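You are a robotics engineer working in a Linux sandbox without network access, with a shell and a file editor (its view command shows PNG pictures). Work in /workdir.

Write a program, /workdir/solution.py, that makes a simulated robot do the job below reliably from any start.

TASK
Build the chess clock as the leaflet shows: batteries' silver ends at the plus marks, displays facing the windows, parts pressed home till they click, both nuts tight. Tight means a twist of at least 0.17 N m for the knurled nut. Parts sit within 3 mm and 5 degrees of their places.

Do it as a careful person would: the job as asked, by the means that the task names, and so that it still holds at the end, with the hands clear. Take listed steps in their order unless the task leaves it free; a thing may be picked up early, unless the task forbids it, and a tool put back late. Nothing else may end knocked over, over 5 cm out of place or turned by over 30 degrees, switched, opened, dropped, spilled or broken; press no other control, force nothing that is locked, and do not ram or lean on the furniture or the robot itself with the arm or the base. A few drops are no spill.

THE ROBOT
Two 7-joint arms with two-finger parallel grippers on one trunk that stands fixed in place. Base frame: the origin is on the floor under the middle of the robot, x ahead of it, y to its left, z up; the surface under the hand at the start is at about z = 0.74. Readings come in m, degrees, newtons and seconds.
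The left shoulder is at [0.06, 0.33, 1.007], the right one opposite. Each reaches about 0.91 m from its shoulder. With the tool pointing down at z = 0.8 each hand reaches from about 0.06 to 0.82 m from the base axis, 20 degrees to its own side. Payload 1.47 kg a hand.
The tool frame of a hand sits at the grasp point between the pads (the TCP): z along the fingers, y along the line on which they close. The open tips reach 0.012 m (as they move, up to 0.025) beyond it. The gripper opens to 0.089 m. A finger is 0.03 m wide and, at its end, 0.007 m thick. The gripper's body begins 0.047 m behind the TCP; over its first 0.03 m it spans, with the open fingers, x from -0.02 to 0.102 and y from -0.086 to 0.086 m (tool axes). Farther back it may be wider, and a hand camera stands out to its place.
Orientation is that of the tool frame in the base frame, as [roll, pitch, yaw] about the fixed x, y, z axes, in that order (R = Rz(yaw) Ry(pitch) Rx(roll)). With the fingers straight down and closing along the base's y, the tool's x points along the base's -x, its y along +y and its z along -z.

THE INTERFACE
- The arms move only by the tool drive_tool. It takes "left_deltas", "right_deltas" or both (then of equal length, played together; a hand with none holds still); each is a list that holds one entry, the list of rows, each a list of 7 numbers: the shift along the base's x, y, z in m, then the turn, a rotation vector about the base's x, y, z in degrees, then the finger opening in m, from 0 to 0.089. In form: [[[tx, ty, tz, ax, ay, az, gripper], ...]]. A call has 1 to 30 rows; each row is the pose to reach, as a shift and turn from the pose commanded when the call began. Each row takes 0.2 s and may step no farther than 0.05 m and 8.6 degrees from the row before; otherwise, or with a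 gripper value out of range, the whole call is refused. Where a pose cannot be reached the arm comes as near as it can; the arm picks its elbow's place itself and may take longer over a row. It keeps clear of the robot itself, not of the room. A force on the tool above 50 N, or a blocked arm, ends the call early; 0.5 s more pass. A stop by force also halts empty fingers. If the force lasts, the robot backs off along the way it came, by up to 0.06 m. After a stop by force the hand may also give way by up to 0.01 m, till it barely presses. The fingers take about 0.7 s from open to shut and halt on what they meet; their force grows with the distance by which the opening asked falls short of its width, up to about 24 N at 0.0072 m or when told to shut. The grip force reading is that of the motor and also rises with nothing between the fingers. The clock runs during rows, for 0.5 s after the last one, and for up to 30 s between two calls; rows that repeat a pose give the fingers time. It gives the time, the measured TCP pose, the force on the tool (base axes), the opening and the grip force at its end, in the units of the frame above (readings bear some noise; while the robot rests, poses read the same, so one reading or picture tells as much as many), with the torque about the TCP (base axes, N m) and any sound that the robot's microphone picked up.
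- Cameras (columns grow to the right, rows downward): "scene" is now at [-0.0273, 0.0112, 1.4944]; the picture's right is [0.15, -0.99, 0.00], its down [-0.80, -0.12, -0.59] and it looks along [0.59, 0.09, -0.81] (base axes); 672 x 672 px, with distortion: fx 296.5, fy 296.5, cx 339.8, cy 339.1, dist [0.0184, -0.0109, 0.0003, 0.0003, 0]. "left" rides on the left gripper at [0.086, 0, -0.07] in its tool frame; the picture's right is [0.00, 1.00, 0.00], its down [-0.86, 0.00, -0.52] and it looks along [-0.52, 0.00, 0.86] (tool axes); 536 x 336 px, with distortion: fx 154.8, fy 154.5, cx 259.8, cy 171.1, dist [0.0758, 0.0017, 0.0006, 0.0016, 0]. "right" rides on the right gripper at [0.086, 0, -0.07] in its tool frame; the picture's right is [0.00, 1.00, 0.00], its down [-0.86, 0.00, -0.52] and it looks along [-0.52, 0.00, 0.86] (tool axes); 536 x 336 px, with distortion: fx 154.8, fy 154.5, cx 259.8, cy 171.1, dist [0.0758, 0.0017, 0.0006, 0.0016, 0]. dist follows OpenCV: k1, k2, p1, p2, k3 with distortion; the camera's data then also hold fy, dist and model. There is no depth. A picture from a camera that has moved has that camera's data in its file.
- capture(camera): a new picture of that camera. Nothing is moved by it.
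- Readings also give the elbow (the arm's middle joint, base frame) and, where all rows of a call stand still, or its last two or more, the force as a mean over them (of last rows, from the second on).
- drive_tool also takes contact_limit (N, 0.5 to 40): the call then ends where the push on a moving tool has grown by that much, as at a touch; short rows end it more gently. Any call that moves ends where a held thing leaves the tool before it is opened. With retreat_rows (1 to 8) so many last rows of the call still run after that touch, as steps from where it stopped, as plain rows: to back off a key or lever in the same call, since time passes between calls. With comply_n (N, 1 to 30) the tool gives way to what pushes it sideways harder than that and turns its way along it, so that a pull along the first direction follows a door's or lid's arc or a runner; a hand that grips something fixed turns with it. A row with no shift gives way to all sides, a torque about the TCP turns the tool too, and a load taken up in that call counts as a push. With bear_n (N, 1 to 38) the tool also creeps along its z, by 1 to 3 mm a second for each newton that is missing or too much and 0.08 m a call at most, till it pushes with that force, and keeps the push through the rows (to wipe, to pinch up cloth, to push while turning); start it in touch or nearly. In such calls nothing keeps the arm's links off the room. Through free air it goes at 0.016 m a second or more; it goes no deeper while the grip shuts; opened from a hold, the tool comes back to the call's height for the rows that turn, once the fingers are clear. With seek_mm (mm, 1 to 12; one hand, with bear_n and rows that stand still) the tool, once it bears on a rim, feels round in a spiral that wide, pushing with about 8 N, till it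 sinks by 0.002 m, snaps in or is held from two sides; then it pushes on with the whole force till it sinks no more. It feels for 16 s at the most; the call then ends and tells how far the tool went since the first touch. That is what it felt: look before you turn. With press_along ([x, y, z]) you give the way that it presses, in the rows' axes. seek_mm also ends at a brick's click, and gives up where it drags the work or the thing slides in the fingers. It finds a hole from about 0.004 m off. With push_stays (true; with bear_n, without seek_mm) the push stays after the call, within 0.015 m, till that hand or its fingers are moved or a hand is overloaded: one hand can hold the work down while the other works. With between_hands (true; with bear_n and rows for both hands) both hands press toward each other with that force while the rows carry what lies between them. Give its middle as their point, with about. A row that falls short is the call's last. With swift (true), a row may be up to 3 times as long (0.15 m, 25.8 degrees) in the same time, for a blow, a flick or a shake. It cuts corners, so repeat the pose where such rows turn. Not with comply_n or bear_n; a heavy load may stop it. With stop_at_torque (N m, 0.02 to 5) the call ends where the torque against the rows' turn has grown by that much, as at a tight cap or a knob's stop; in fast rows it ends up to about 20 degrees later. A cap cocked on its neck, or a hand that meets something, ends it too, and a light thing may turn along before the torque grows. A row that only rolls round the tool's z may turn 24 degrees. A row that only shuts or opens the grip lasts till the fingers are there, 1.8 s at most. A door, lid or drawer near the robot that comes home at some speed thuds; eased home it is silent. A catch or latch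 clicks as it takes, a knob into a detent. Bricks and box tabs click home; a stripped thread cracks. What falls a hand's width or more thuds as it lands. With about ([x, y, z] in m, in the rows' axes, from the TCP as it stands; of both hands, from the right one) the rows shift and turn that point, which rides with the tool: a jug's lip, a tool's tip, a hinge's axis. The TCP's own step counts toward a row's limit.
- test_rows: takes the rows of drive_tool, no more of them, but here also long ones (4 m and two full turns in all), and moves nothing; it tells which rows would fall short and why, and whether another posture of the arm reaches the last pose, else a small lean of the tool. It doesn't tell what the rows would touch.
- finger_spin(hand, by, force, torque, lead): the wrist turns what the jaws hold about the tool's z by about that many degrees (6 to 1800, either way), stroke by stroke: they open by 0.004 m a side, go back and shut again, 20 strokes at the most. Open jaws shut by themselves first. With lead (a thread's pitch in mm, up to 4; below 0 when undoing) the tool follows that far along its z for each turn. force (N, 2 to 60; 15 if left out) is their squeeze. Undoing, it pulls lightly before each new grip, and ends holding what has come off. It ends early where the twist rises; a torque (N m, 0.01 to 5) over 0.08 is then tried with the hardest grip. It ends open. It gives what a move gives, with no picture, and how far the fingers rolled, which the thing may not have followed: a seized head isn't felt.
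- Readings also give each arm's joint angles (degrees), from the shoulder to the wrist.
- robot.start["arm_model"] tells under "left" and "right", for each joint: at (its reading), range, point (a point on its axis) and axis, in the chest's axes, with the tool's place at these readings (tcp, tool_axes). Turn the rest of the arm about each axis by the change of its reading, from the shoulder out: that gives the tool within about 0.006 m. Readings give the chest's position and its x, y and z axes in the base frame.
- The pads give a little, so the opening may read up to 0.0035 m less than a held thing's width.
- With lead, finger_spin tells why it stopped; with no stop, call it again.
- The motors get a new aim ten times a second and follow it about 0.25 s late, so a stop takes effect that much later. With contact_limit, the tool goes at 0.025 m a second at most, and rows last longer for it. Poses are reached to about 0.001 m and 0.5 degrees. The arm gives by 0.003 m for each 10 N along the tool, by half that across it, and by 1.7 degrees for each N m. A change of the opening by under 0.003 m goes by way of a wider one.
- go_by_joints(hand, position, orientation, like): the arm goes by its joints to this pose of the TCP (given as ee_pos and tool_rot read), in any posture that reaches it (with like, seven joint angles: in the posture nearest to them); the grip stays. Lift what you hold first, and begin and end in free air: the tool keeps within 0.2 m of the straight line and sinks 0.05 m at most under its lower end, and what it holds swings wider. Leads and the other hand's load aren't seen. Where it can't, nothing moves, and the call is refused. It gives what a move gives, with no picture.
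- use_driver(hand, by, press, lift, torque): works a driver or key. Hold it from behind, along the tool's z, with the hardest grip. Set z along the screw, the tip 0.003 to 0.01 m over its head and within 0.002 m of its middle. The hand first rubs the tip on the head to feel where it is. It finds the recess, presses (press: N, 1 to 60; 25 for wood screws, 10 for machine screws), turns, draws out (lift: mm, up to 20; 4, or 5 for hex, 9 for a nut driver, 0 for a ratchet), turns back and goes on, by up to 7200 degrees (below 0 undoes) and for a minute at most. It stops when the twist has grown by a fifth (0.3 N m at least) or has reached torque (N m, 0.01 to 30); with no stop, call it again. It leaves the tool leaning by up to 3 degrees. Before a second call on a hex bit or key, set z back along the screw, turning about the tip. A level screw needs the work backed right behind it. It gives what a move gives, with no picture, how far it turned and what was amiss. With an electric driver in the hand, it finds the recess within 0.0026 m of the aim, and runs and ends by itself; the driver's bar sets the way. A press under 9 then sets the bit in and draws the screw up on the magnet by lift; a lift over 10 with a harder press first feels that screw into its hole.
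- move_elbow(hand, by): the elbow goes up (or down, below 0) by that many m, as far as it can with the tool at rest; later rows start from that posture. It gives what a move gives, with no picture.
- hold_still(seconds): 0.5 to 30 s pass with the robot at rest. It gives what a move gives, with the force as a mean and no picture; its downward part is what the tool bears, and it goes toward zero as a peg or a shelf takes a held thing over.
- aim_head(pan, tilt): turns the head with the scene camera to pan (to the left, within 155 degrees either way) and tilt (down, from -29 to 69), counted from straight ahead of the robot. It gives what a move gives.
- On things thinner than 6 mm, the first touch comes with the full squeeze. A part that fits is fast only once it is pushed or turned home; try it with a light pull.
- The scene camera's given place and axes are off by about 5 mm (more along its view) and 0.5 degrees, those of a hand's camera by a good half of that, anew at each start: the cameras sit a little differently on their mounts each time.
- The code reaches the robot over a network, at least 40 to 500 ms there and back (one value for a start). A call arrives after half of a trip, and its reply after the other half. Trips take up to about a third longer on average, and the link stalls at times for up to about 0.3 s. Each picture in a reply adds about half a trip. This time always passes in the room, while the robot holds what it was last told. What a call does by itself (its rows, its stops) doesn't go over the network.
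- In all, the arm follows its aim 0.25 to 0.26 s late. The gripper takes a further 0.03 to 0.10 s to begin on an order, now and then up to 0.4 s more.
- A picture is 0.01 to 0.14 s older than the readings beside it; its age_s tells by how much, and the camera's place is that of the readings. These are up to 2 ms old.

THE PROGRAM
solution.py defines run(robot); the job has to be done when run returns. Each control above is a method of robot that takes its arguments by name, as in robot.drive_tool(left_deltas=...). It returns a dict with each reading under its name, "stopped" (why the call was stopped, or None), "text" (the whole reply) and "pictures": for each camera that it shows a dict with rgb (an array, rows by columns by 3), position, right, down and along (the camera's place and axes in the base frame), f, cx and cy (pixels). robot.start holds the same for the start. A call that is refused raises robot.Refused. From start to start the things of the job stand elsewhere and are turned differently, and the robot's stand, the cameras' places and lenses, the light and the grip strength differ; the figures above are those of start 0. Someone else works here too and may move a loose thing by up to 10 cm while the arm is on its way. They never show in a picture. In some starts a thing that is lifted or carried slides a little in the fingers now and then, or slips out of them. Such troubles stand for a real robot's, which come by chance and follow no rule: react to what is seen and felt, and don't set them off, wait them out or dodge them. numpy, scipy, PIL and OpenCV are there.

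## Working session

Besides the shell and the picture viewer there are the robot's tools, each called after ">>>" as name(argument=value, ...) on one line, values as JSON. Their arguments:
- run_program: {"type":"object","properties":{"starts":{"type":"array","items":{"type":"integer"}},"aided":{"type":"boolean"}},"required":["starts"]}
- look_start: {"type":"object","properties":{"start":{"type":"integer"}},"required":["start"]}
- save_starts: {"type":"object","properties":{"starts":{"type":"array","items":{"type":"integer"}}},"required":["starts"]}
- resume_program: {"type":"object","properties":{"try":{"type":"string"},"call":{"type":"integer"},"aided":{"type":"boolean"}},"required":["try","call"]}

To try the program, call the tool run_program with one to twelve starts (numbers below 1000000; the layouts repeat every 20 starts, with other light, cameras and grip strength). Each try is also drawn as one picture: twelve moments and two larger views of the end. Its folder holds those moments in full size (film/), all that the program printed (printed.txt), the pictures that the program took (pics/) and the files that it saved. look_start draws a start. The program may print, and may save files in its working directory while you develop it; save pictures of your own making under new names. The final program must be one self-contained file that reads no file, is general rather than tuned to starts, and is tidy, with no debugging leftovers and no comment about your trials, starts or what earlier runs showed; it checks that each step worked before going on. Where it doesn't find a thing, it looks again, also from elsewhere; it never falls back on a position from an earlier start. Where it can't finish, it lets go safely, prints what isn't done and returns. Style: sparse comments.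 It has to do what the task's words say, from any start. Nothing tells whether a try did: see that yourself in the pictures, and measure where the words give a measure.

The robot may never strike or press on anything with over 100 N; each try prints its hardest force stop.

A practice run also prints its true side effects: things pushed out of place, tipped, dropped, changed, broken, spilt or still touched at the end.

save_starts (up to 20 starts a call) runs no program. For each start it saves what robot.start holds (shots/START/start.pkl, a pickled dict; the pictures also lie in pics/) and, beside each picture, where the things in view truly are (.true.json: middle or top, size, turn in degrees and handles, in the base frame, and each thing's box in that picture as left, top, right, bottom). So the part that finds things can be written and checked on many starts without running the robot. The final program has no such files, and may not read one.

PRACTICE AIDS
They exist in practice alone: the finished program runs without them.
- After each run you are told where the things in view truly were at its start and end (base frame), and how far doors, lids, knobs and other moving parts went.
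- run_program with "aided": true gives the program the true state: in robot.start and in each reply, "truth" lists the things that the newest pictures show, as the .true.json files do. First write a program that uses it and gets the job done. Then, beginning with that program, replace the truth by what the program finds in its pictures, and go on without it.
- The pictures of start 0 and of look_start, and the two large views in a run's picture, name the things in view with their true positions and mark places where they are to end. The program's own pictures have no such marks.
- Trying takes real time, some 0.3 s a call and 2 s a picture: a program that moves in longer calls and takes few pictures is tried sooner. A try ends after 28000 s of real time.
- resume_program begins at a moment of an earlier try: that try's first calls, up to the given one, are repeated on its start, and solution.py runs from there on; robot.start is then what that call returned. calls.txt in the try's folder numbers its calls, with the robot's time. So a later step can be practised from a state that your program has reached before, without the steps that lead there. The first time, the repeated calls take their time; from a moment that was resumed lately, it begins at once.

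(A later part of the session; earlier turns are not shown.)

```bash
cd /workdir && cat src/a_geometry.py src/b_models.py src/c_vision.py
```

```text
"""Builds the chess clock kit: finds each part with the cameras, fits it and checks the fit."""
from contextlib import suppress
from dataclasses import dataclass
from functools import lru_cache
from itertools import product
from operator import itemgetter

import cv2
import numpy as np
from scipy import ndimage
from scipy.spatial.transform import Rotation

MM = 1e-3
UP = np.array([0.0, 0.0, 1.0])


class Trouble(Exception):
    """A step did not work out, and may be tried again."""


class Defeat(Exception):
    """A step cannot be done."""


# ---------------------------------------------------------------- poses (4 x 4 matrices)

def pose(at=(0, 0, 0), yaw=0.0, pitch=0.0, roll=0.0):
    T = np.eye(4)
    T[:3, :3] = Rotation.from_euler('xyz', [roll, pitch, yaw], degrees=True).as_matrix()
    T[:3, 3] = at
    return T


def shift(x=0.0, y=0.0, z=0.0):
    T = np.eye(4)
    T[:3, 3] = x, y, z
    return T


def twist(v):
    T = shift(*v[:3])
    T[:3, :3] = Rotation.from_rotvec(v[3:]).as_matrix()
    return T


def turned(T, rotvec, about=None):
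    about = T[:3, 3] if about is None else about
    return twist([*about, *rotvec]) @ shift(*-about) @ T


def carry(T, points):
    return np.asarray(points) @ T[:3, :3].T + T[:3, 3]


def rotvec_of(T):
    return Rotation.from_matrix(T[:3, :3]).as_rotvec()


def yaw_of(T):
    return np.degrees(np.arctan2(T[1, 0] - T[0, 1], T[0, 0] + T[1, 1]))


def tilt_of(T):
    return np.degrees(np.arccos(np.clip(T[2, 2], -1, 1)))


def lattice(*ticks):
    return np.stack(np.meshgrid(*ticks, indexing='ij'), -1).reshape(-1, len(ticks))


def wrap(angle, period=360.0):
    return (angle + period / 2) % period - period / 2


def norm(v):
    return np.linalg.norm(v, axis=-1)


def unit(v):
    return v / (norm(v)[..., None] + 1e-12)


inv = np.linalg.inv
first = itemgetter(0)
SAME = np.eye(4)
DOWN = pose(pitch=180)


# ---------------------------------------------------------------- solid models

COLOURS = dict(table=(150, 150, 150), green=(39, 80, 58), black=(42, 41, 42), white=(220, 220, 212),
               steel=(128, 123, 112), blue=(42, 61, 114), wood=(205, 165, 108), rack=(175, 122, 72),
               brass=(120, 87, 24), red=(180, 51, 42), yellow=(225, 190, 45), lcd=(112, 113, 90),
               hole=(10, 10, 10), groove=(12, 32, 20), ivory=(220, 220, 208), plug=(95, 94, 98))
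MATERIALS = list(COLOURS)
RGB = np.array(list(COLOURS.values()), float)
FACE_UP = np.array(list({**COLOURS, 'lcd': (165, 176, 153)}.values()), float)


def box(material, x, y, low, high, size_x, size_y):
    return material, -1, (x, y, (low + high) / 2), (size_x, size_y, high - low)


def disc(material, x, y, low, high, diameter):
    return material, 2, (x, y, (low + high) / 2), (diameter, diameter, high - low)


def rod(material, begin, end, z, diameter):
    return material, 0, ((begin + end) / 2, 0, z), (end - begin, diameter, diameter)


class Shape:
    """A union of boxes and cylinders, given in mm."""

    def __init__(self, *solids):
        self.material = [MATERIALS.index(s[0]) for s in solids]
        self.axis = [s[1] for s in solids]
        self.centre = np.array([s[2] for s in solids]) * MM
        self.half = np.array([s[3] for s in solids]) * MM / 2
        self.low = (self.centre - self.half).min(0)
        self.high = (self.centre + self.half).max(0)
        self.middle = (self.low + self.high) / 2
        self.radius = norm(self.high - self.low) / 2
        self.corners = np.array(list(product(*zip(self.low, self.high))))
        self.step = float(np.clip(self.radius / 30, 0.6 * MM, 2 * MM))
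        edges = [e for i in range(len(solids)) for e in self._edges(i)]
        self.points, self.tangents = (np.concatenate(e) for e in zip(*edges))

    def _line(self, i, axis, through):
        n = int(2 * self.half[i, axis] / self.step)
        u = np.tile(np.roll([0.0, *through], axis), (n, 1))
        u[:, axis] = np.linspace(-1, 1, n + 2)[1:-1]
        return self.centre[i] + self.half[i] * u, np.tile(np.eye(3)[axis], (n, 1))

    def _edges(self, i):
        axis = self.axis[i]
        if axis < 0:
            return [self._line(i, a, through) for a in range(3) for through in product((-1, 1), repeat=2)]
        n = max(12, int(2 * np.pi * self.half[i, 1] / self.step))
        t = np.arange(n) * 2 * np.pi / n
        along = np.roll(np.stack([0 * t, -np.sin(t), np.cos(t)], 1), axis, 1)
        rims = [np.roll(np.stack([0 * t + end, np.cos(t), np.sin(t)], 1), axis, 1) for end in (-1, 1)]
        return [(self.centre[i] + self.half[i] * rim, along) for rim in rims]

    def outline(self, eye):
        """Points and directions of all edges, with the flanks of cylinders as seen from eye."""
        edges = [(self.points, self.tangents)]
        for i, axis in enumerate(self.axis):
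            a, b = np.roll(eye - self.centre[i], -axis)[1:]
            if axis >= 0 and np.hypot(a, b) > self.half[i, 1]:
                for side in (-1, 1):
                    t = np.arctan2(b, a) + side * np.arccos(self.half[i, 1] / np.hypot(a, b))
                    edges.append(self._line(i, axis, (np.cos(t), np.sin(t))))
        return [np.concatenate(e) for e in zip(*edges)]

    def cast(self, eye, rays):
        """For each ray, how far along it the shape is met, and the material there."""
        def slab(low, high, d):
            a, b = (low - eye)[:, None] / d, (high - eye)[:, None] / d
            return np.minimum(a, b).max(0), np.maximum(a, b).min(0)

        depth, material = np.full(len(rays), np.inf), np.zeros(len(rays), int)
        d = np.where(np.abs(rays) < 1e-12, 1e-12, rays).T
        enter, leave = slab(self.low, self.high, d)
        near = np.nonzero((enter <= leave) & (leave > 0))[0]
        d = d[:, near]
        for m, axis, centre, half in zip(self.material if len(near) else (), self.axis, self.centre, self.half):
            enter, leave = slab(centre - half, centre + half, d)
            if axis >= 0:
                across, offset = np.delete(d, axis, 0), np.delete(eye - centre, axis)
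                a, b = (across ** 2).sum(0), offset @ across
                root = np.sqrt(np.maximum(b * b - a * (offset @ offset - half[1] ** 2), 0))
                enter, leave = np.maximum(enter, (-b - root) / a), np.minimum(leave, (-b + root) / a)
            hit = (enter < leave) & (enter > 0) & (enter < depth[near])
            depth[near[hit]], material[near[hit]] = enter[hit], m
        return depth, material

    def distance(self, points):
        """The least distance from the points to the solids' bounding boxes; below 0 inside."""
        points = points[((points > self.low - 0.02) & (points < self.high + 0.02)).all(1)]
        q = np.abs(points[:, None] - self.centre) - self.half
        return (norm(np.maximum(q, 0)) + np.minimum(q.max(2), 0)).min(initial=0.02)


def centred(shape, T, at):
    return shift(*at - carry(T, shape.middle)) @ T


def grounded(shape, T, z):
    return shift(z=z - carry(T, shape.points)[:, 2].min()) @ T


def apart(shape, A, B):
    """How far the shape's corners move between two poses."""
    return norm(carry(A, shape.corners) - carry(B, shape.corners)).max()


def cast(bodies, eye, rays):
    """Like Shape.cast for a list of (shape, pose); also gives the index of the body met."""
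    depth, material, body = np.full(len(rays), np.inf), np.zeros(len(rays), int), np.full(len(rays), -1)
    for i, (shape, T) in enumerate(bodies):
        d, m = shape.cast(carry(inv(T), eye), rays @ T[:3, :3])
        nearer = d < depth
        depth[nearer], material[nearer], body[nearer] = d[nearer], m[nearer], i
    return depth, material, body


# ---------------------------------------------------------------- the kit
# Each origin is the middle of the underside. The board's x points from the windows to the studs.

SIDES = (1, -1)
STEMS = ((30, 0), (-30, 0), (0, 52), (0, -52))


def board_solids():
    yield box('green', 0, 0, 4, 10, 89.7, 183.7)
    yield box('black', 0, 24, 10, 18, 16, 16)
    yield box('hole', 0, 24, 18, 18.01, 8.6, 8.6)
    yield box('black', 0, -14, 10, 18, 18, 24)
    for x, y in STEMS:
        yield box('black', x, y, 10, 52, 10, 10)
        yield disc('white', x, y, 52, 74, 6.4)
    for s in SIDES:
        yield box('black', -30, 44 * s, 10, 18, 8, 38)
        yield box('hole', -30, 44 * s, 18, 18.01, 2.2, 32.6)
        yield box('hole', 6.3 * s, -14, 18, 18.01, 1.9, 19.2)
        yield box('black', 27.5, 42 * s, 10, 12, 8, 52)
        yield disc('steel', 40, 87 * s, 60, 74, 6)
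        for e in SIDES:
            yield box('green', 38 * e, 85 * s, 10, 60, 13.7, 13.7)
            yield box('groove', 39 * e, 80.49 * s, 10, 60.01, 4.7, 5)
            yield box('groove', 33.24 * e, 86 * s, 10, 60.01, 4.5, 4.7)
            yield box('steel', 27.5, 42 * s + 26.8 * e, 23.9, 24, 11, 2)
            yield box('white', 13, 42 * s + 22 * e, 10, 10.2, 2.3, 8.5)
            for x in (19.3, 35.7):
                yield box('groove', x, 42 * s + 17 * e, 10, 18, 1.2, 5.5)


def button_shape(colour, diameter):
    return Shape(disc(colour, 0, 0, 0, 13, diameter - 0.4), disc(colour, 0, 0, 13, 16, diameter - 4.5),
                 disc('hole', 0, 0, -0.01, 0, 6.8))


BOARD = Shape(*board_solids())
BUZZER = Shape(disc('black', 0, 0, 5.6, 16.3, 15), box('plug', 0, 0, 0, 5.6, 8, 8), disc('white', 0, 0, 16.3, 16.5, 2.6))
TIMER = Shape(box('blue', 0, 0, 8, 10, 24, 16), box('black', 0, 0, 10, 13.2, 12.4, 10),
              *(box('black', 0, 6.3 * s, 5.6, 8, 20, 2.4) for s in SIDES),
              *(box('brass', 0, 6.3 * s, 0, 5.6, 18.6, 1) for s in SIDES))
BATTERY = Shape(rod('blue', -25.2, 9.9, 7, 14), rod('steel', 9.9, 24.1, 7, 14), rod('steel', 24.1, 25.2, 7, 5))
DISPLAY = Shape(box('black', 0, 0, 6, 38, 52, 7), box('lcd', 0, -3.5, 10.5, 35, 48, 0.2),
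                box('brass', 0, 0, 0, 6, 32, 1.6))
LONG_PANEL = Shape(box('wood', 0, 0, 0, 50, 163, 4))
SHORT_PANEL = Shape(box('wood', 0, 0, 0, 50, 69.6, 4))
WINDOW_PANEL = Shape(box('wood', 0, 0, 0, 13, 163, 4), box('wood', 0, 0, 37, 50, 163, 4),
                     box('wood', 0, 0, 13, 37, 42, 4), *(box('wood', 74.25 * s, 0, 13, 37, 14.5, 4) for s in SIDES))
TOP_PANEL = Shape(box('wood', 0, 0, 0, 5, 194, 100), box('wood', 0, 0, 5, 19, 34, 14),
                  *(disc('hole', y, x, 5, 5.01, 9.1) for x, y in STEMS),
                  *(disc('hole', 87 * s, 40, 5, 5.01, 7.3) for s in SIDES))
NUT = Shape(disc('brass', 0, 0, 5, 13, 24.4), disc('brass', 0, 0, 0, 5, 15), disc('hole', 0, 0, 13, 13.01, 6.5))
RACK = Shape(box('rack', 0, -0.5, 0, 16, 190, 125))
STAND = Shape(box('rack', 0, 0, 0, 9, 160, 36))
TRAY = Shape(box('rack', 0, 0, 0, 6, 76, 70))


def tip_reach(opening):
    """How far the finger tips stand beyond the TCP."""
    return np.sqrt(0.055 ** 2 - (opening / 2 - 0.009) ** 2) - 0.030


@lru_cache(maxsize=None)
def _gripper(width):
    tip = tip_reach(width * MM) / MM
    solids = [box('white', 7, 0, -160, -47, 66, 106), box('black', 78, 0, -112, -74, 80, 36),
              box('black', -42, 0, -120, -80, 40, 50)]
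    for s in SIDES:
        solids += [box('black', 0, s * (width / 2 + 3.6), tip - 43, tip, 30.6, 7.2),
                   box('black', 0, s * (width / 2 + 10.4), tip - 52, tip - 8, 18, 6.4),
                   box('black', 0, s * (width / 2 + 8), tip - 76, tip - 43, 30, 12),
                   box('black', 0, s * (width / 2 + 24), tip - 76, tip - 52, 18, 22),
                   box('black', 0, s * (width / 2.6 + 43), tip - 100, tip - 62, 18, 22)]
    return Shape(*solids)


def gripper(opening):
    return _gripper(round(opening / MM))


# ---------------------------------------------------------------- pictures

GREY, BLACK, GREEN, BLUE, RED, WARM, WHITE, HIDDEN = range(8)
HUE = np.array([dict(green=GREEN, groove=GREEN, black=BLACK, hole=BLACK, white=WHITE, ivory=WHITE, blue=BLUE,
                     red=RED, wood=WARM, rack=WARM, brass=WARM, yellow=WARM).get(m, GREY) for m in MATERIALS])


class View:
    """A picture. mount is the camera's running correction, robot the robot's bodies in sight."""

    def __init__(self, picture, mount, robot):
        self.image = picture['rgb'].astype(np.float32)
        self.lens = np.array([[picture['f'], 0, picture['cx']],
                              [0, picture.get('fy', picture['f']), picture['cy']], [0, 0, 1]])
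        self.distortion = np.array(picture.get('dist', np.zeros(5)), float)
        self.given = shift(*picture['position'])
        axes = np.stack([picture['right'], picture['down'], picture['along']], 1)
        self.given[:3, :3] = Rotation.from_matrix(axes).as_matrix()
        self.mount, self.robot = mount, robot
        self.grey = commonest_grey(self.image[:len(self.image) * 2 // 3:3, ::3].reshape(-1, 3), np.full(3, 150.0))

    @property
    def camera(self):
        return self.given @ twist(self.mount)

    @property
    def eye(self):
        return self.camera[:3, 3]

    def pixels(self, points):
        q = carry(inv(self.camera), points)
        x, y = (q[..., i] / np.maximum(q[..., 2], 1e-3) for i in (0, 1))
        k1, k2, p1, p2, _ = self.distortion
        r2 = np.minimum(x * x + y * y, 4)
        k = 1 + k1 * r2 + k2 * r2 * r2
        bent = np.stack([x * k + 2 * p1 * x * y + p2 * (r2 + 2 * x * x),
                         y * k + p1 * (r2 + 2 * y * y) + 2 * p2 * x * y], -1)
        return np.clip(bent * self.lens.diagonal()[:2] + self.lens[:2, 2], -1e4, 1e4)

    def inside(self, uv, margin=2):
        return ((uv > margin) & (uv < np.array(self.image.shape[1::-1]) - 1 - margin)).all(-1)

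    def colours(self, uv):
        rows = np.array_split(uv.astype(np.float32).reshape(1, -1, 2), uv.size // 60000 + 1, 1)
        rgb = [cv2.remap(self.image, row, None, cv2.INTER_CUBIC, borderMode=cv2.BORDER_REPLICATE) for row in rows]
        return np.hstack(rgb).reshape(*uv.shape[:-1], 3)

    def sees(self, points, bodies=()):
        free = cast([*bodies, *self.robot], self.eye, points - self.eye)[0] > 0.997
        return free & self.inside(self.pixels(points))

    def brightness(self, points, bodies):
        """The mean brightness of those points that are in sight, relative to the table's."""
        points = points[self.sees(points, bodies)]
        return (self.colours(self.pixels(points)) / self.grey).mean() if len(points) else np.nan


def commonest_grey(rgb, guess):
    ratio = rgb / guess
    rgb = rgb[(ratio.min(1) > 0.72 * ratio.max(1)) & (ratio.min(1) > 0.5)]
    if len(rgb) < 50:
        return guess
    grey = np.median(rgb, 0)
    for _ in range(3):
        away = norm(rgb - grey)
        grey = rgb[away <= np.median(away)].mean(0)
    return grey


def hues(rgb):
    """Names colours that are given relative to the table's."""
    r, g, b = np.moveaxis(rgb, -1, 0)
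    tests = [(g - r > 0.2 * g + 0.02) & (g > b), (b - r > 0.25 * b + 0.06) & (b > g), r - g > 0.4 * r + 0.08,
             r - b > 0.22 * r + 0.09, rgb.max(-1) < 0.56, rgb.min(-1) > 1.2]
    return np.select(tests, [GREEN, BLUE, RED, WARM, BLACK, WHITE], GREY)


def tone(rgb):
    """A colour with most of its brightness taken out."""
    level = np.log(np.abs(rgb) + 8)
    return level - 0.8 * level.mean(-1, keepdims=True)


class Plan:
    """A square of a level plane as one view shows it, with known bodies blanked out."""

    def __init__(self, view, centre, radius, cell, known=()):
        self.view, self.cell = view, cell
        ticks = np.arange(-int(radius / cell), int(radius / cell) + 1) * cell
        self.grid = centre + np.stack(np.meshgrid(ticks, ticks, [0.0], indexing='ij'), -1)[:, :, 0]
        uv = view.pixels(self.grid)
        shown = view.inside(uv) & (self.render(view.robot) == 0)
        rgb = view.colours(uv)
        self.rgb = rgb / commonest_grey(rgb[shown & (norm(self.grid - centre) < 0.2)], view.grey)
        self.known = self.render(known) > 0
        self.every_hue = np.where(shown, hues(self.rgb), HIDDEN)
        self.hue = np.where(self.known, HIDDEN, self.every_hue)

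    def render(self, bodies):
        eye = self.view.eye
        return cast(bodies, eye, self.grid.reshape(-1, 3) - eye)[1].reshape(self.grid.shape[:2])

    def prefers(self, these, those):
        """From 1 to -1: whether the colours suit these or those bodies, where they differ."""
        a, b = self.render(these), self.render(those)
        differ = (a != b) & (self.hue != HIDDEN)
        seen, a, b = (tone(c[differ]) for c in (self.rgb * RGB[0], RGB[a], RGB[b]))
        return ((norm(seen - b) - norm(seen - a)) / norm(a - b)).sum() / (differ.sum() + 3)

    def match(self, bodies, key):
        """How well the bodies suit the picture when shifted; gives the best score and shift."""
        eye, origin, size = self.view.eye, self.grid[0, 0], len(self.grid)
        rays = np.concatenate([carry(T, s.corners) for s, T in bodies]) - eye
        if rays[:, 2].max() > -0.01:
            return -1.0, np.zeros(3)
        cells = (eye + rays * (origin[2] - eye[2]) / rays[:, 2:] - origin)[:, :2] / self.cell
        low, high = np.floor(cells.min(0)).astype(int) - 4, np.ceil(cells.max(0)).astype(int) + 5
        if (high - low).max() > size:
            return -1.0, np.zeros(3)
        cells = np.stack(np.mgrid[low[0]:high[0], low[1]:high[1], :1], -1)[:, :, 0]
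        depth, material, _ = cast(bodies, eye, origin + cells.reshape(-1, 3) * self.cell - eye)
        solid = np.isfinite(depth).reshape(cells.shape[:2])
        hue = HUE[material].reshape(solid.shape)
        rim = cv2.dilate(solid.astype(np.uint8), np.ones((7, 7), np.uint8)).astype(bool) & (hue == GREY)
        area = max((hue != GREY).sum(), 1)
        templates = {h: (hue == h) / area for h in {key, *np.unique(hue)} - {GREY}}
        templates[key] -= 0.7 * rim / max(rim.sum(), 1)
        templates[HIDDEN] = 0.4 * (hue != GREY) / area
        total = sum(cv2.matchTemplate((self.hue == h).astype(np.float32), t.astype(np.float32), cv2.TM_CCORR)
                    for h, t in templates.items())
        best = np.unravel_index(total.argmax(), total.shape)
        return float(total[best]), np.append(best - low, 0) * self.cell

    def blobs(self, key):
        """The middle, area and colour of each patch of that hue that no known body explains."""
        label = cv2.connectedComponents((self.every_hue == key).astype(np.uint8))[1]
        masks = (label == i for i in np.nonzero(np.bincount(label.ravel()) >= 4)[0] if i)
        return [(self.grid[m].mean(0), m.sum() * self.cell ** 2, np.median(self.rgb[m], 0))
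                for m in masks if self.known[m].mean() < 0.4]


# ---------------------------------------------------------------- fitting models to edges

def find_edges(view, bodies, others, reach):
    """Pairs the bodies' visible outline with picture edges up to reach pixels away.

    Any change of colour will do where the background is unknown (others is None) or a white part may be shaded.
    """
    eye, scene = view.eye, [*bodies, *(others or ()), *view.robot]
    outlines = [(*s.outline(carry(inv(T), eye)), T) for s, T in bodies]
    points = np.concatenate([carry(T, p) for p, _, T in outlines])
    tangents = np.concatenate([t @ T[:3, :3].T for _, t, T in outlines])
    keep = view.inside(view.pixels(points), reach + 2)
    keep[keep] = cast(scene, eye, points[keep] - eye)[0] > 0.997
    points, tangents = points[keep], tangents[keep]

    uv = view.pixels(points)
    slope = np.stack([view.pixels(points + e * 1e-5) - uv for e in np.eye(3)], 2) / 1e-5
    along = np.einsum('nij,nj->ni', slope, tangents)
    normal = unit(along[:, ::-1] * (-1, 1))
    gradient = np.einsum('ni,nij->nj', normal, slope)
    pixel = gradient / (norm(gradient)[:, None] ** 2 + 1e-9)
    flanks = np.concatenate([points + k * pixel - eye for k in (-1.5, -0.15, 0.15, 1.5)])
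    _, material, body = (a.reshape(4, -1) for a in cast(scene, eye, flanks))
    contrast = RGB[material[2]] - RGB[material[1]]
    keep = ((material[0] == material[1]) & (material[2] == material[3]) & (norm(contrast) > 1)
            & (norm(along) > 0.3 * norm(gradient)))
    if not keep.any():
        return np.zeros((0, 3)), np.zeros((0, 3)), np.zeros(0), np.zeros(0)

    steps = np.arange(-reach - 1, reach + 1.1, 0.5)
    profile = view.colours(uv[keep, None] + steps[:, None] * normal[keep, None]) * (150 / view.grey)
    change = profile[:, 2:] - profile[:, :-2]
    vague = np.isin(material[1:3, keep], [MATERIALS.index('ivory')] + [0] * (others is None)).any(0)
    rise = np.where(vague[:, None], norm(change) - 2, np.einsum('nsc,nc->ns', change, unit(contrast[keep])))
    before, here, after = rise[:, :-2], rise[:, 1:-1], rise[:, 2:]
    peaks = np.where((here >= before) & (here >= after), here, 0)
    best = np.arange(len(rise)), (peaks * (1 - 0.3 * np.abs(steps[2:-2]) / reach)).argmax(1)
    bend = np.minimum(before[best] - 2 * here[best] + after[best], -1e-6)
    offset = steps[2:-2][best[1]] + np.clip(0.25 * (before[best] - after[best]) / bend, -0.25, 0.25)
    return points[keep], gradient[keep], offset, np.clip((peaks[best] - 3) / 12, 0, 1)


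@dataclass
class Fit:
    pose: np.ndarray
    support: float      # the share of the outline that lies on an edge
    count: int

    def weight(self):
        return self.support * np.sqrt(self.count)


def fit(members, start, shots, slack, reaches=(4, 3, 2, 2), mounts=()):
    """Moves a rigid group of (shape, place in the group) until its outline lies on the pictures' edges.

    A shot is (view, frame, other bodies); the pose is relative to the frame. slack is the expected
    error along and about the frame's axes, in m and degrees. Camera mounts listed are corrected too.
    """
    T, moved = start, np.zeros(6)
    middle = np.mean([carry(place, s.middle) for s, place in members], 0)
    scale = np.array([*slack[:3], *np.radians(slack[3:]), *[0.004, 0.004, 0.004, 0.007, 0.007, 0.007] * len(mounts)])
    for reach in reaches:
        rows, offsets, weights = [], [], []
        for view, frame, others in shots:
            bodies = [(s, frame @ T @ place) for s, place in members]
            points, gradient, offset, weight = find_edges(view, bodies, others, reach)
            lever = np.cross(points - carry(frame @ T, middle), gradient)
            row = [gradient @ frame[:3, :3], lever @ frame[:3, :3]]
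            for mount in mounts:
                axes = -view.camera[:3, :3] * (mount is view.mount)
                row += [gradient @ axes, np.cross(points - view.eye, gradient) @ axes]
            rows.append(np.hstack(row) * scale)
            offsets.append(offset)
            weights.append(weight)
        J, offset, weight = np.concatenate(rows), np.concatenate(offsets), np.concatenate(weights)
        trust = 0.5 * weight / (1 + (offset / max(0.5, reach - 2)) ** 2)
        state = np.concatenate([moved, *mounts]) / np.maximum(scale, 1e-9)
        covariance = inv(J.T @ (J * trust[:, None]) + np.eye(len(scale)))
        change = covariance @ (J.T @ (trust * offset) - state) * scale
        moved += change[:6]
        T = shift(*change[:3]) @ turned(T, change[3:6], carry(T, middle))
        for i, mount in enumerate(mounts, 1):
            mount += change[6 * i:6 * i + 6]
    return Fit(T, ((np.abs(offset) < 0.8) & (weight > 0.15)).sum() / max(len(offset), 1), len(offset))


# ---------------------------------------------------------------- finding a part in any attitude

class Evidence:
    """How much better each material suits the picture around a spot than the known bodies do."""

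    def __init__(self, view, centre, radius, cell, known):
        self.eye, self.ahead, self.cell = view.eye, centre - view.eye, cell
        across = unit(np.cross(self.ahead, view.camera[:3, 1]))
        self.axes, self.ticks = np.array([across, unit(np.cross(self.ahead, across))]), np.arange(-radius, radius, cell)
        self.rays = self.ahead + lattice(self.ticks, self.ticks) @ self.axes
        self.depth, behind, _ = cast([*known, *view.robot], self.eye, self.rays)
        uv = view.pixels(self.eye + self.rays)
        seen, expected = tone(view.colours(uv) / view.grey * RGB[0])[:, None], tone(RGB[behind])[:, None]
        self.gain = (norm(seen - expected) - norm(seen - tone(FACE_UP))) / (norm(expected - tone(FACE_UP)) + 0.05)
        self.gain[~view.inside(uv)] = 0

    def around(self, points, shape):
        """How much of the shape's main colours there is about each point."""
        main = [m for m in shape.material[:2] if MATERIALS[m] not in ('steel', 'plug')]
        gain = np.maximum(self.gain[:, main].max(1), 0).reshape(len(self.ticks), -1)
        rays = points - self.eye
        flat = rays @ self.axes.T * (self.ahead @ self.ahead) / np.maximum(rays @ self.ahead, 1e-6)[:, None]
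        return ndimage.map_coordinates(ndimage.gaussian_filter(gain, 2.2), (flat - self.ticks[0]).T / self.cell, order=1)

    def support(self, shape, T):
        depth, material = shape.cast(carry(inv(T), self.eye), self.rays @ T[:3, :3])
        shown = depth < self.depth
        return self.gain[shown, material[shown]].sum() * self.cell ** 2


def climb(score, shape, guesses, slack, keep=2):
    """Improves the best guesses by ever smaller random moves; slack as for fit."""
    random = np.random.default_rng(0)
    scale = np.array([*slack[:3], *np.radians(slack[3:])])
    pool = [(score(T), T) for T in guesses]
    for count, size in ((6 * keep, 1), (3 * keep, 0.5), (2 * keep, 0.3), (keep, 0.15)):
        pool = sorted(pool, key=first, reverse=True)[:count]
        for i, _ in product(range(len(pool)), range(30)):
            move, T = size * scale * random.normal(size=6) * (random.random(6) < 0.5), pool[i][1]
            T = shift(*move[:3]) @ turned(T, move[3:], carry(T, shape.middle))
            pool[i] = max(pool[i], (score(T), T), key=first)
    return [T for _, T in pool]
```

```bash
cd /workdir && cat src/d_world.py src/e_robot.py
```

```text
# ---------------------------------------------------------------- what is on the table

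@dataclass(frozen=True)
class Kind:
    shape: Shape
    hue: int
    symmetry: int = 360     # the turn after which it looks the same; 0 if round
    width: float = 0        # mm between the pads
    pinch: float = 0        # mm from its underside up to where it is held
    bite: float = 0         # mm that the finger tips reach beyond that
    floor: float = 0        # mm from its underside up to the lowest place for a finger
    depth: float = 0        # mm from first touching its place to being home
    offsets: tuple = (0,)   # mm along it where it may be held
    short: float = 0        # mm short of home where it stays by itself if let go


KINDS = {
    'board': Kind(BOARD, GREEN),
    'rack': Kind(RACK, WARM),
    'stand': Kind(STAND, WARM),
    'tray': Kind(TRAY, WARM, 180),
    'buzzer': Kind(BUZZER, BLACK, 0, 15, 12.5, 5, 7, 6),
    'timer': Kind(TIMER, BLUE, 180, 16, 9, 3, 5.8, 5.6, (6.5, -6.5)),
    'battery': Kind(BATTERY, BLUE, 360, 14, 7, 3, 2, 12, (7, -7), 5),
    'display': Kind(DISPLAY, BLACK, 360, 7, 30, 9, 15, 6),
    'window panel': Kind(WINDOW_PANEL, WARM, 180, 4, 46, 4.5, 41.5, 50, (24, -24), 20),
    'long panel': Kind(LONG_PANEL, WARM, 180, 4, 42, 8, 25, 50, (25, -25, 40, -40), 20),
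    'short panel': Kind(SHORT_PANEL, WARM, 180, 4, 42, 8, 25, 50, short=20),
    'top panel': Kind(TOP_PANEL, WARM, 360, 14, 13, 6.5, 6, 14),
    'nut': Kind(NUT, WARM, 0, 25, 9, 4.5, 2, 9),
    'yellow button': Kind(button_shape('yellow', 17), WARM, 0, 17, 9, 5, 2, 8),
    'red button': Kind(button_shape('red', 17), RED, 0, 17, 9, 5, 2, 8),
    'black button': Kind(button_shape('black', 30), BLACK, 0, 30, 9, 5, 2, 8),
    'white button': Kind(button_shape('ivory', 30), WHITE, 0, 30, 9, 5, 2, 8),
}
HOLDS = {
    'rack': [('window panel', 0, 0, 4), ('long panel', 0, 50, 4), ('short panel', 52, -50, 4),
             ('short panel', -52, -50, 4)],
    'stand': [('display', 43, 0, 3), ('display', -43, 0, 3)],
}
LOOSE = ['top panel', 'battery', 'battery', 'timer', 'black button', 'buzzer', 'white button', 'red button',
         'nut', 'nut', 'yellow button', 'tray']
WALLS = ('window panel', 'long panel', 'short panel')
ON_TABLE = np.array([0.01, 0.01, 0, 0, 0, 10])
ANY_WAY = np.array([0.01, 0.01, 0.01, 10, 10, 10])


class Thing:
    """place is relative to what carries it, if anything does, and None while it is not found.

    A fallen thing may lie in any attitude; its haunts are poses that it is likely to drop into.
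    tried holds the tool poses in which the hand could not get at it.
    """

    def __init__(self, name, carrier=None, place=None):
        self.name, self.kind, self.shape = name, KINDS[name], KINDS[name].shape
        self.large, self.symmetry = self.shape.radius > 0.06, self.kind.symmetry
        self.carrier, self.place = carrier, place
        self.last_seen, self.fallen, self.haunts, self.tried = None, False, [], []
        self.misses = self.regrasps = 0

    @property
    def pose(self):
        if self.carrier is None or self.place is None:
            return self.place
        return None if self.carrier.pose is None else self.carrier.pose @ self.place

    @property
    def middle(self):
        return carry(self.pose, self.shape.middle)

    def put(self, carrier, place):
        self.carrier, self.place = carrier, place

    def lose(self, fallen=False):
        self.last_seen, self.fallen, self.symmetry = self.middle, fallen, self.kind.symmetry
        self.put(None, None)

    def places(self):
        """Its place and, for a button or nut that has fallen, the like-looking one that is upside down."""
        flipped = self.place @ turned(SAME, [np.pi, 0, 0], self.shape.centre[0])
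        return [self.place] + [flipped] * (self.fallen and self.name.endswith(('button', 'nut')))

    def most_upright(self, T):
        """Of the poses that look the same as this one, the most upright."""
        if self.kind.symmetry == 0:
            return T @ pose(yaw=np.degrees(np.arctan2(T[2, 1], T[2, 0])))
        rolls = [np.arctan2(-T[2, 1], T[2, 2])] if self.name == 'battery' else [0, np.pi * (self.name in WALLS)]
        return min((T @ turned(SAME, [roll, 0, 0], self.shape.middle) for roll in rolls), key=tilt_of)


class Table:
    def __init__(self):
        self.z = 0.74
        self.board = Thing('board')
        self.things = [self.board]
        for name, parts in HOLDS.items():
            holder = Thing(name)
            self.things += [holder] + [Thing(n, holder, shift(*np.array(at) * MM)) for n, *at in parts]
        self.things += [Thing(name) for name in LOOSE]
        self.map = self.surface = self.bare = self.walls = None

    def bodies(self, *without):
        return [(t.shape, t.pose) for t in self.things
                if t.pose is not None and t not in without and t.carrier not in without]

    def members(self, thing, T=SAME):
        return [(thing.shape, T)] + [(t.shape, T @ t.place) for t in self.things if t.carrier is thing]

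    def missing(self):
        return [t for t in self.things if t.place is None and not t.fallen]

    def locate(self, view, thing, guesses, radius):
        """The best score and pose for the thing, from guesses that are up to radius off."""
        size, middle = thing.shape.radius, thing.shape.middle
        centre = np.array([*carry(guesses[0], middle)[:2], self.z + 0.008])
        cell = max(size / 36, norm(centre - view.eye) / view.lens[0, 0] * 0.55)
        plan = Plan(view, centre, radius + 1.7 * size + 8 * cell + 0.01, cell, self.bodies(thing))

        def trial(T, turn=0):
            T = turned(T, np.radians(turn) * UP, carry(T, middle))
            score, move = plan.match(self.members(thing, T), thing.kind.hue)
            return score, shift(*move) @ T

        best = max(map(trial, guesses), key=first)
        if len(guesses) > 1:
            best = max((trial(best[1], turn) for turn in (0, -3, 3, -6, 6)), key=first)
        return best

    def refine(self, view, thing, T, reach=4):
        reaches = (*range(reach if thing.large else 4, 1, -1), 2)
        return fit(self.members(thing), T, [(view, SAME, self.bodies(thing))], ON_TABLE, reaches)

    def orient(self, view, thing, margin=0.0):
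        """Turns the thing end for end if its colours suit the view better that way."""
        pivot = thing.shape.centre[0]
        half_turn = turned(SAME, np.pi * UP, pivot)
        if thing.name == 'battery':
            lead = silveriness(view, thing.pose) - silveriness(view, thing.pose @ half_turn)
        else:
            cell = 0.7 * norm(thing.middle - view.eye) / view.lens[0, 0]
            others = self.bodies(thing, thing.carrier or thing)
            plan = Plan(view, carry(thing.pose, pivot), 1.6 * thing.shape.radius, cell, others)
            lead = plan.prefers(self.members(thing, thing.pose), self.members(thing, thing.pose @ half_turn))
        _log('  orient', thing.name, round(lead, 2))  #dbg
        if lead < -margin:
            thing.place = thing.place @ half_turn

    def track(self, view, thing, radius=0.01, turn=8):
        """Measures anew a thing that has moved and turned no more than that; tells whether it was found."""
        result = self.refine(view, thing, thing.pose)
        guesses = [turned(thing.pose, np.radians(yaw) * UP, thing.middle) for yaw in range(-turn, turn + 1, 8)]
        if result.support < 0.75:
            score, T = self.locate(view, thing, guesses, radius)
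            for guess in [T] * (score > 0.45) + guesses * (turn == 8):
                result = max(result, self.refine(view, thing, guess, 8), key=lambda r: r.support * min(r.count, result.count))
        _log('track', thing.name, round(result.support, 2), result.count, _d(inv(thing.pose) @ result.pose))  #dbg
        _show(view, self.members(thing, result.pose), self.bodies(thing), thing.name)  #dbg
        if result.support > 0.55:
            thing.place = result.pose
        return result.support > 0.55

    def around(self, view, centre, radius, share):
        """The things that stand near centre with that share of them in sight."""
        standing = [t for t in self.things if t.carrier is None and t.place is not None and not t.fallen]
        return [t for t in standing if norm(t.middle - centre) < radius + t.shape.radius / 2
                and view.sees(carry(t.pose, t.shape.points[::5]), self.bodies(t)).mean() > share]

    def search(self, view, centre, radius, wanted, close=True):
        """Looks in one view for the wanted things; round things of one hue compete."""
        plan = Plan(view, np.array([*centre[:2], self.z + 0.008]), radius, 0.002 if close else 0.004, self.bodies())
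        rivals = [t for t in self.things for w in wanted if t.kind.hue == w.kind.hue and not t.symmetry + w.symmetry]
        options = []
        for thing in map(Thing, sorted({t.name for t in wanted + rivals})):
            kind, size = thing.kind, np.sort(thing.shape.high - thing.shape.low)
            for spot, area, rgb in plan.blobs(kind.hue):
                if 0.25 < area / (size[1] * size[2]) < 4 and (not close or self.inland(spot) > 0.008):
                    guesses = [pose([*spot[:2], self.z], yaw) for yaw in range(0, kind.symmetry or 1, 12)]
                    score, T = self.locate(view, thing, guesses, 0.5 * thing.shape.radius)
                    if score > 0.58:
                        result = self.refine(view, thing, T)
                        _log('  option', thing.name, round(score, 2), round(result.support, 2), spot[:2].round(3))  #dbg
                        options.append(((score + result.support) / 2 if close else score, result.pose, thing.name, spot))
        taken = []
        for score, T, name, spot in sorted(options, key=first, reverse=True):
            thing = next((t for t in wanted if t.name == name and t.place is None), None)
            if close and score < 0.68 or any(norm(spot - s) < 0.012 for s in taken):
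                continue
            taken.append(spot)
            if thing:
                _log('found', thing.name, round(score, 2), T[:2, 3].round(3), round(yaw_of(T)), round(tilt_of(T)))  #dbg
                thing.put(None, T)
                for part in self.things:
                    if thing in (part, part.carrier) and part.kind.symmetry == 360:
                        self.orient(view, part)

    def update(self, view, centre, radius):
        """Checks the things around centre against a close view, and looks there for missing ones."""
        obscured = any(thing.fallen and thing.place is None for thing in self.things)
        for thing in self.around(view, centre, radius, 0.7):
            if not self.track(view, thing) and thing is not self.board and not obscured:
                thing.lose()
        for large in (True, False):
            wanted = [t for t in self.missing() if t.large == large]
            if wanted:
                self.search(view, centre, 0.2, wanted)

    def evidence(self, view, thing, centre, radius, cell):
        """Evidence for the thing, leaving out what is seen past the table's edge."""
        result = Evidence(view, centre, radius, cell, self.bodies(thing))
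        ground = view.eye + result.rays * (self.z - view.eye[2]) / np.minimum(result.rays[:, 2:], -1e-6)
        result.gain[(self.inland(ground) < 0.012) & np.isinf(result.depth)] = 0
        return result

    def trace(self, views, thing, spots):
        """How strong the best sign of a fallen thing is among the spots, and where it is."""
        shape, centre = thing.shape, spots.mean(0)
        radius, cell = norm(spots - centre).max() + shape.radius, np.sort(shape.high - shape.low)[1] / 8
        signs = np.sqrt([self.evidence(view, thing, centre, radius, cell).around(spots, shape) for view in views]).mean(0) ** 2
        patch = (signs >= 0.5 * signs.max()) & (norm(spots - spots[signs.argmax()]) < 1.6 * shape.radius)
        return signs.max(), spots[patch].mean(0)

    def resolve(self, views, thing, spot):
        """The pose of a thing that lies near the spot in any attitude, or None."""
        shape, hub, known = thing.shape, thing.shape.centre[0], self.bodies(thing)
        ticks = np.linspace(-1, 1, 31) * (0.04 + shape.radius)
        seed = self.trace(views, thing, lattice(spot[0] + ticks, spot[1] + ticks, self.z + np.arange(0.004, 0.09, 0.004)))[1]
        evidence = [self.evidence(view, thing, seed, 1.6 * shape.radius + 0.012, shape.radius / 13) for view in views]
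        area = np.prod(np.sort(shape.high - shape.low)[1:]) * len(views)
        stride, shots = np.repeat([0.15 + 4 * shape.radius, 1.5], 3), [(view, SAME, known) for view in views]

        def score(T):
            return sum(e.support(shape, T) for e in evidence) / area

        def merit(option):
            bonus, result = option
            points = carry(result.pose, shape.points)
            room = min(points[:, 2].min() - self.z, *(s.distance(carry(inv(T), points)) for s, T in known))
            sunk = max(0, -room - 0.0015) * all(apart(shape, T, result.pose) > 0.005 for T in thing.haunts)
            return bonus + result.support + 0.3 * score(result.pose) + 0.25 * np.log(result.count + 1) - 60 * sunk

        def variants(T):
            """Fits from this start: freely, and, which is likelier, at rest on what lies beneath."""
            above = carry(T, shape.middle) + 0.01 * UP
            floors = {self.z, max(self.z, above[2] - cast(known, above, -UP[None])[0][0])}
            starts = [(0, T, ANY_WAY)] + [(0.1, grounded(shape, T, z), ON_TABLE) for z in floors if np.abs(T[2, :3]).max() > 0.9999]
            return [(bonus, fit([(shape, SAME)], start, shots, slack)) for bonus, start, slack in starts]

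        attitudes = [twist([0, 0, 0, *v]) for v in Rotation.random(150, 0).as_rotvec()]
        rough = climb(score, shape, [centred(shape, T, at) for T in attitudes for at in (seed, spot)], 2 * stride * ANY_WAY, 1)[0]
        middle = carry(rough, shape.middle)
        starts = climb(score, shape, [rough] + [centred(shape, T, middle) for T in attitudes], stride * ANY_WAY, 3)
        for pitch, roll in [(0, 0), (90, 0), (180, 0), (-90, 0), (0, 90), (0, -90)][:6 if thing.kind.symmetry else 3]:
            level = max((centred(shape, pose(yaw=yaw, pitch=pitch, roll=roll), middle) for yaw in range(0, 360, 15)), key=score)
            starts += climb(score, shape, [level], stride * ANY_WAY * [1, 1, 1, 0, 0, 1], 1)
        if not thing.kind.symmetry:
            starts += [pose(carry(rough, hub), yaw, 90) @ shift(*-hub) for yaw in range(0, 360, 30)]
        options = [option for T in starts for option in variants(T)]
        options += [(0.12, fit([(shape, SAME)], T, shots, ON_TABLE)) for T in thing.haunts
                    if norm((T[:3, 3] - spot)[:2]) < ticks[-1]]
        rough = max(options, key=merit)[1].pose
        options += [option for axis in np.eye(3) for option in variants(rough @ turned(SAME, np.pi * axis, hub))]
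        best = max(options, key=merit)[1]
        for o in sorted(options, key=merit)[-3:]: _log('  resolve', o[0], round(merit(o), 2), round(o[1].support, 2), o[1].count, round(score(o[1].pose), 2), carry(o[1].pose, shape.middle), round(tilt_of(o[1].pose)), _true(thing.name, carry(o[1].pose, shape.middle), SAME))  #dbg
        for v in views: _show(v, [(shape, best.pose)], known, 'fell')  #dbg
        if best.count > 80 and best.support + min(2 * score(best.pose), 0.3) > 0.85:
            return thing.most_upright(best.pose)
        return None

    def inland(self, points):
        """How far the points are from the table's edge."""
        plan, distances = self.map
        cells = np.clip(np.rint((points - plan.grid[0, 0]) / plan.cell).astype(int), 0, len(distances) - 1)
        return distances[cells[..., 0], cells[..., 1]]

    def chart(self, view):
        """Maps the table top around the board, and takes what bounds it at the far side for walls."""
        plan = Plan(view, self.board.pose[:3, 3], 0.8, 0.004, self.bodies())
        r, g, b = np.moveaxis(cv2.blur(plan.rgb, (3, 3)), -1, 0)
        even = cv2.morphologyEx(g, cv2.MORPH_GRADIENT, square(3)) < 0.07
        bare = (plan.hue != HIDDEN) & even & (np.abs(r - b) < 0.08 * g) & (g > 0.7) & (g < 1.4)
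        bare = cv2.morphologyEx(bare.astype(np.uint8), cv2.MORPH_OPEN, square(4))
        covered = cv2.dilate(bare, square(5)) | cv2.dilate(plan.known.astype(np.uint8), square(9))
        outline = max(cv2.findContours(covered, cv2.RETR_EXTERNAL, cv2.CHAIN_APPROX_NONE)[0], key=cv2.contourArea)
        top = cv2.drawContours(np.zeros_like(bare), [outline], -1, 1, -1)
        top = cv2.morphologyEx(top, cv2.MORPH_CLOSE, square(25))
        self.map = plan, cv2.distanceTransform(top, cv2.DIST_L2, 3) * plan.cell
        self.surface, self.bare = (a[::2, ::2][top[::2, ::2] > 0] for a in (plan.grid, bare > 0))
        self.walls = plan.grid[:-1][top[:-1] > top[1:]]
        self.top, self.plan, self.baremap = top, plan, bare  #dbg


def square(size):
    return np.ones((size, size), np.uint8)


def silveriness(view, T):
    """How well the top of a battery's silver end fits at this pose: warmer than the table, but less so than wood."""
    points = lattice(np.arange(14.5, 23), [-13, 13, -3, -1, 1, 3], [14]) * MM
    red, _, blue = np.log(np.abs(view.colours(view.pixels(carry(T, points)))) + 4).T
    warmth = (red - blue).reshape(-1, 6)
    warmth = warmth[:, 2:] - warmth[:, :2].min(1, keepdims=True)
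    return np.clip(np.minimum(warmth, 0.42 - warmth), -0.05, 0.15).mean()


# ---------------------------------------------------------------- the robot

ARM_SPAN, WRIST_BACK, WRIST_ASIDE = 0.636, 0.247, 0.076


class Rig:
    """The robot and its latest readings."""

    def __init__(self, robot):
        self.robot, self.reading, self.clicks = robot, dict(robot.start), 0
        self.hands = [Hand(self, 'left', 1), Hand(self, 'right', -1)]

    def call(self, control, **arguments):
        try:
            reply = getattr(self.robot, control)(**arguments)
        except self.robot.Refused as refusal:
            raise Trouble(f'{control} was refused: {refusal}') from refusal
        self.reading.update(reply)
        self.clicks += any(line.startswith('heard') and ('snap' in line or 'click' in line)
                           for line in reply['text'].splitlines())
        return reply

    def look(self, camera, mount, bias=0.0):
        picture = self.call('capture', camera=camera)['pictures'][camera]
        picture = {**picture, 'position': np.add(picture['position'], bias)}
        return View(picture, mount, [(gripper(hand.read('width')), hand.pose) for hand in self.hands])


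class Hand:
    """A posture is x, y, z, the camera's bearing from the shoulder's side, and the lean about x and y."""

    def __init__(self, rig, side, sign):
        self.rig, self.side, self.sign = rig, side, sign
        self.shoulder = np.add(rig.reading['chest position'], rig.reading['arm_model'][side]['point'][0])
        self.mount, self.bias = np.zeros(6), np.zeros(3)
        self.aim, self.opening, self.loaded = self.pose, min(self.read('width'), 0.089), False

    def read(self, name):
        return self.rig.reading[f'{self.side}_{name}']

    @property
    def pose(self):
        return pose(self.read('ee_pos') + self.bias, *self.read('tool_rot')[::-1])

    def look(self):
        return self.rig.look(self.side, self.mount, self.bias)

    def azimuth(self, at):
        return np.degrees(np.arctan2(at[1] - self.shoulder[1], at[0] - self.shoulder[0]))

    def posture(self, T):
        lean = unit(np.cross(-UP, T[:3, 2])) * tilt_of(T @ DOWN)
        yaw = yaw_of(turned(T, -np.radians(lean)) @ DOWN)
        return np.array([*T[:3, 3], (yaw - self.azimuth(T[:3, 3])) % 360, *lean[:2]])

    def posed(self, posture):
        return turned(pose(posture[:3], posture[3] + self.azimuth(posture)) @ DOWN, np.radians([*posture[4:], 0]))

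    def radial(self, azimuth, radius, z, lean=0.0):
        """The pose with a straight wrist and the fingers leaning outward."""
        return pose([*self.shoulder[:2], z], azimuth) @ pose([radius, 0, 0], 180, lean) @ DOWN

    def span(self, T):
        flange = T[:3, 3] - WRIST_BACK * T[:3, 2] - self.shoulder
        along = flange @ T[:3, 2]
        return np.hypot(along, norm(flange - along * T[:3, 2]) - WRIST_ASIDE)

    def reaches(self, T):
        return 0.15 < self.span(T) < ARM_SPAN and 25 < self.posture(T)[3] < 335

    def within_reach(self, T):
        """The pose, drawn in toward the shoulder as far as is needed."""
        inward = unit((self.shoulder - T[:3, 3]) * (1, 1, 0))
        for _ in range(4):
            T = shift(*inward * max(0, self.span(T) - ARM_SPAN - 0.004)) @ T
        return T

    def strain(self, T):
        """How awkward a pose is in which the hand meets the other one in the air."""
        ahead, outward, up = T[:3, 2] * (1, self.sign, 1)
        if not self.reaches(T) or abs(ahead) > 0.55 or outward > 0.1 or up > 0.1:
            return np.inf
        return ((self.posture(T)[3:5].sum() - 180) / 110) ** 4 + 3 * abs(ahead)

    def drive(self, poses, opening=None, **options):
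        """Plays the poses as rows; gives the reason if they did not run to their end."""
        self.opening = self.opening if opening is None else opening
        rows = [[*(T[:3, 3] - self.aim[:3, 3]), *np.degrees(rotvec_of(T @ inv(self.aim))), self.opening]
                for T in poses]
        reply = self.rig.call('drive_tool', **{f'{self.side}_deltas': [np.array(rows).tolist()]}, **options)
        fell_short = 'out of reach' in reply['text']
        self.aim = self.pose if reply['stopped'] or fell_short or 'bear_n' in options else poses[-1]
        if self.loaded and self.read('width') < 0.002:
            raise Trouble('it has left the fingers')
        if 'left the tool' in (reply['stopped'] or ''):
            return self.drive(poses[np.abs(poses - self.aim).sum((1, 2)).argmin():], **options)
        if fell_short and norm((self.pose - poses[-1])[:3, 3]) > 0.008:
            return 'out of reach'
        return reply['stopped']

    def path(self, waypoints, step):
        here, poses = self.posture(self.aim), []
        by_joint = 180 + self.sign * self.read('joint angles')[6]
        here[3] = by_joint + wrap(here[3] - by_joint)
        for there in map(self.posture, waypoints):
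            count = int(norm(there[:3] - here[:3]) / step) + 1
            while True:
                leg = [self.posed(p) for p in np.linspace(here, there, count + 1)]
                if all(norm(rotvec_of(b @ inv(a))) < np.radians(7.9) for a, b in zip(leg, leg[1:])):
                    break
                count += 1 + count // 8
            here, poses = there, poses + leg[1:]
        return poses

    def play(self, poses, opening=None, **options):
        """Like drive, for any number of poses."""
        calls = (self.drive(poses[begin:begin + 22], opening, **options) for begin in range(0, len(poses), 22))
        return next(filter(None, calls), None)

    def go(self, *waypoints, opening=None, step=0.035):
        waypoints = [self.within_reach(T) for T in waypoints]
        stopped = self.play([self.within_reach(T) for T in self.path(waypoints, step)] + [waypoints[-1]] * 2, opening)
        if stopped:
            raise Trouble(f'the {self.side} hand did not arrive: {stopped}')

    def approach(self, goal, tolerance=0.0007):
        """Moves gently to the goal until the measured pose agrees with it; tells whether the way was free."""
        for attempt in range(6):
            if self.play(self.path([goal @ shift(z=-0.002), goal], 0.005) + [goal], contact_limit=6):
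                return False
            error, turn = (self.pose - goal)[:3, 3], rotvec_of(self.pose @ inv(goal))
            if norm(error * (1, 1, 0.6)) < tolerance and norm(turn) < 8 * tolerance:
                break
            self.aim = shift(*0.6 * error) @ turned(goal, 0.5 * turn)
        _log('  settled', attempt, (error / MM).round(1), np.degrees(turn).round(2))  #dbg
        return True

    def lower(self, distance, limit, step):
        """Goes down until the push reaches the limit; tells whether it did."""
        goal = shift(z=-distance) @ self.aim
        return bool(self.drive(self.path([goal], max(step, distance / 27)) + [goal] * 2, contact_limit=limit))

    def rise(self, distance):
        self.go(shift(z=min(distance / 2, 0.01)) @ self.aim, shift(z=distance) @ self.aim, step=0.015)

    def probe(self, distance):
        """Goes down a little; gives the force with which something then bears the tool up."""
        self.drive([shift(z=-distance) @ self.aim] * 5)
        force = np.array(self.read('mean force'))
        return force[2] * (force[2] > 0.55 + 0.2 * norm(force[:2]))

    def torque_about(self, point):
        return self.read('ft_torque') + np.cross(self.pose[:3, 3] - point, self.read('mean force'))

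    def untwist(self):
        """Brings the upper arm's roll, which drifts from move to move, back to its middle."""
        roll = self.sign * (self.posture(self.aim)[3] - 180)
        like = [float(-self.sign * self.azimuth(self.aim[:3, 3])), 10, 0, 100, 0, 75, float(roll)]
        with suppress(Trouble):
            self.rig.call('go_by_joints', hand=self.side, position=self.read('ee_pos'),
                          orientation=self.read('tool_rot'), like=like)
            self.aim = self.pose

    def travel(self, goal, height, opening=None):
        """Goes up to that height, across and down again."""
        if abs(self.read('joint angles')[2]) > (70 if self.loaded else 35):
            self.rise(max(0, height + 0.04 - self.aim[2, 3]))
            self.untwist()
        up, over = (shift(z=max(0, height - T[2, 3])) @ T for T in (self.aim, goal))
        if opening is not None and self.aim[2, 3] < height - 0.01:
            self.go(up)
        self.go(up, over, goal, opening=opening)

    def grip(self, opening):
        self.loaded = False
        self.drive([self.aim] * 2, opening)
```

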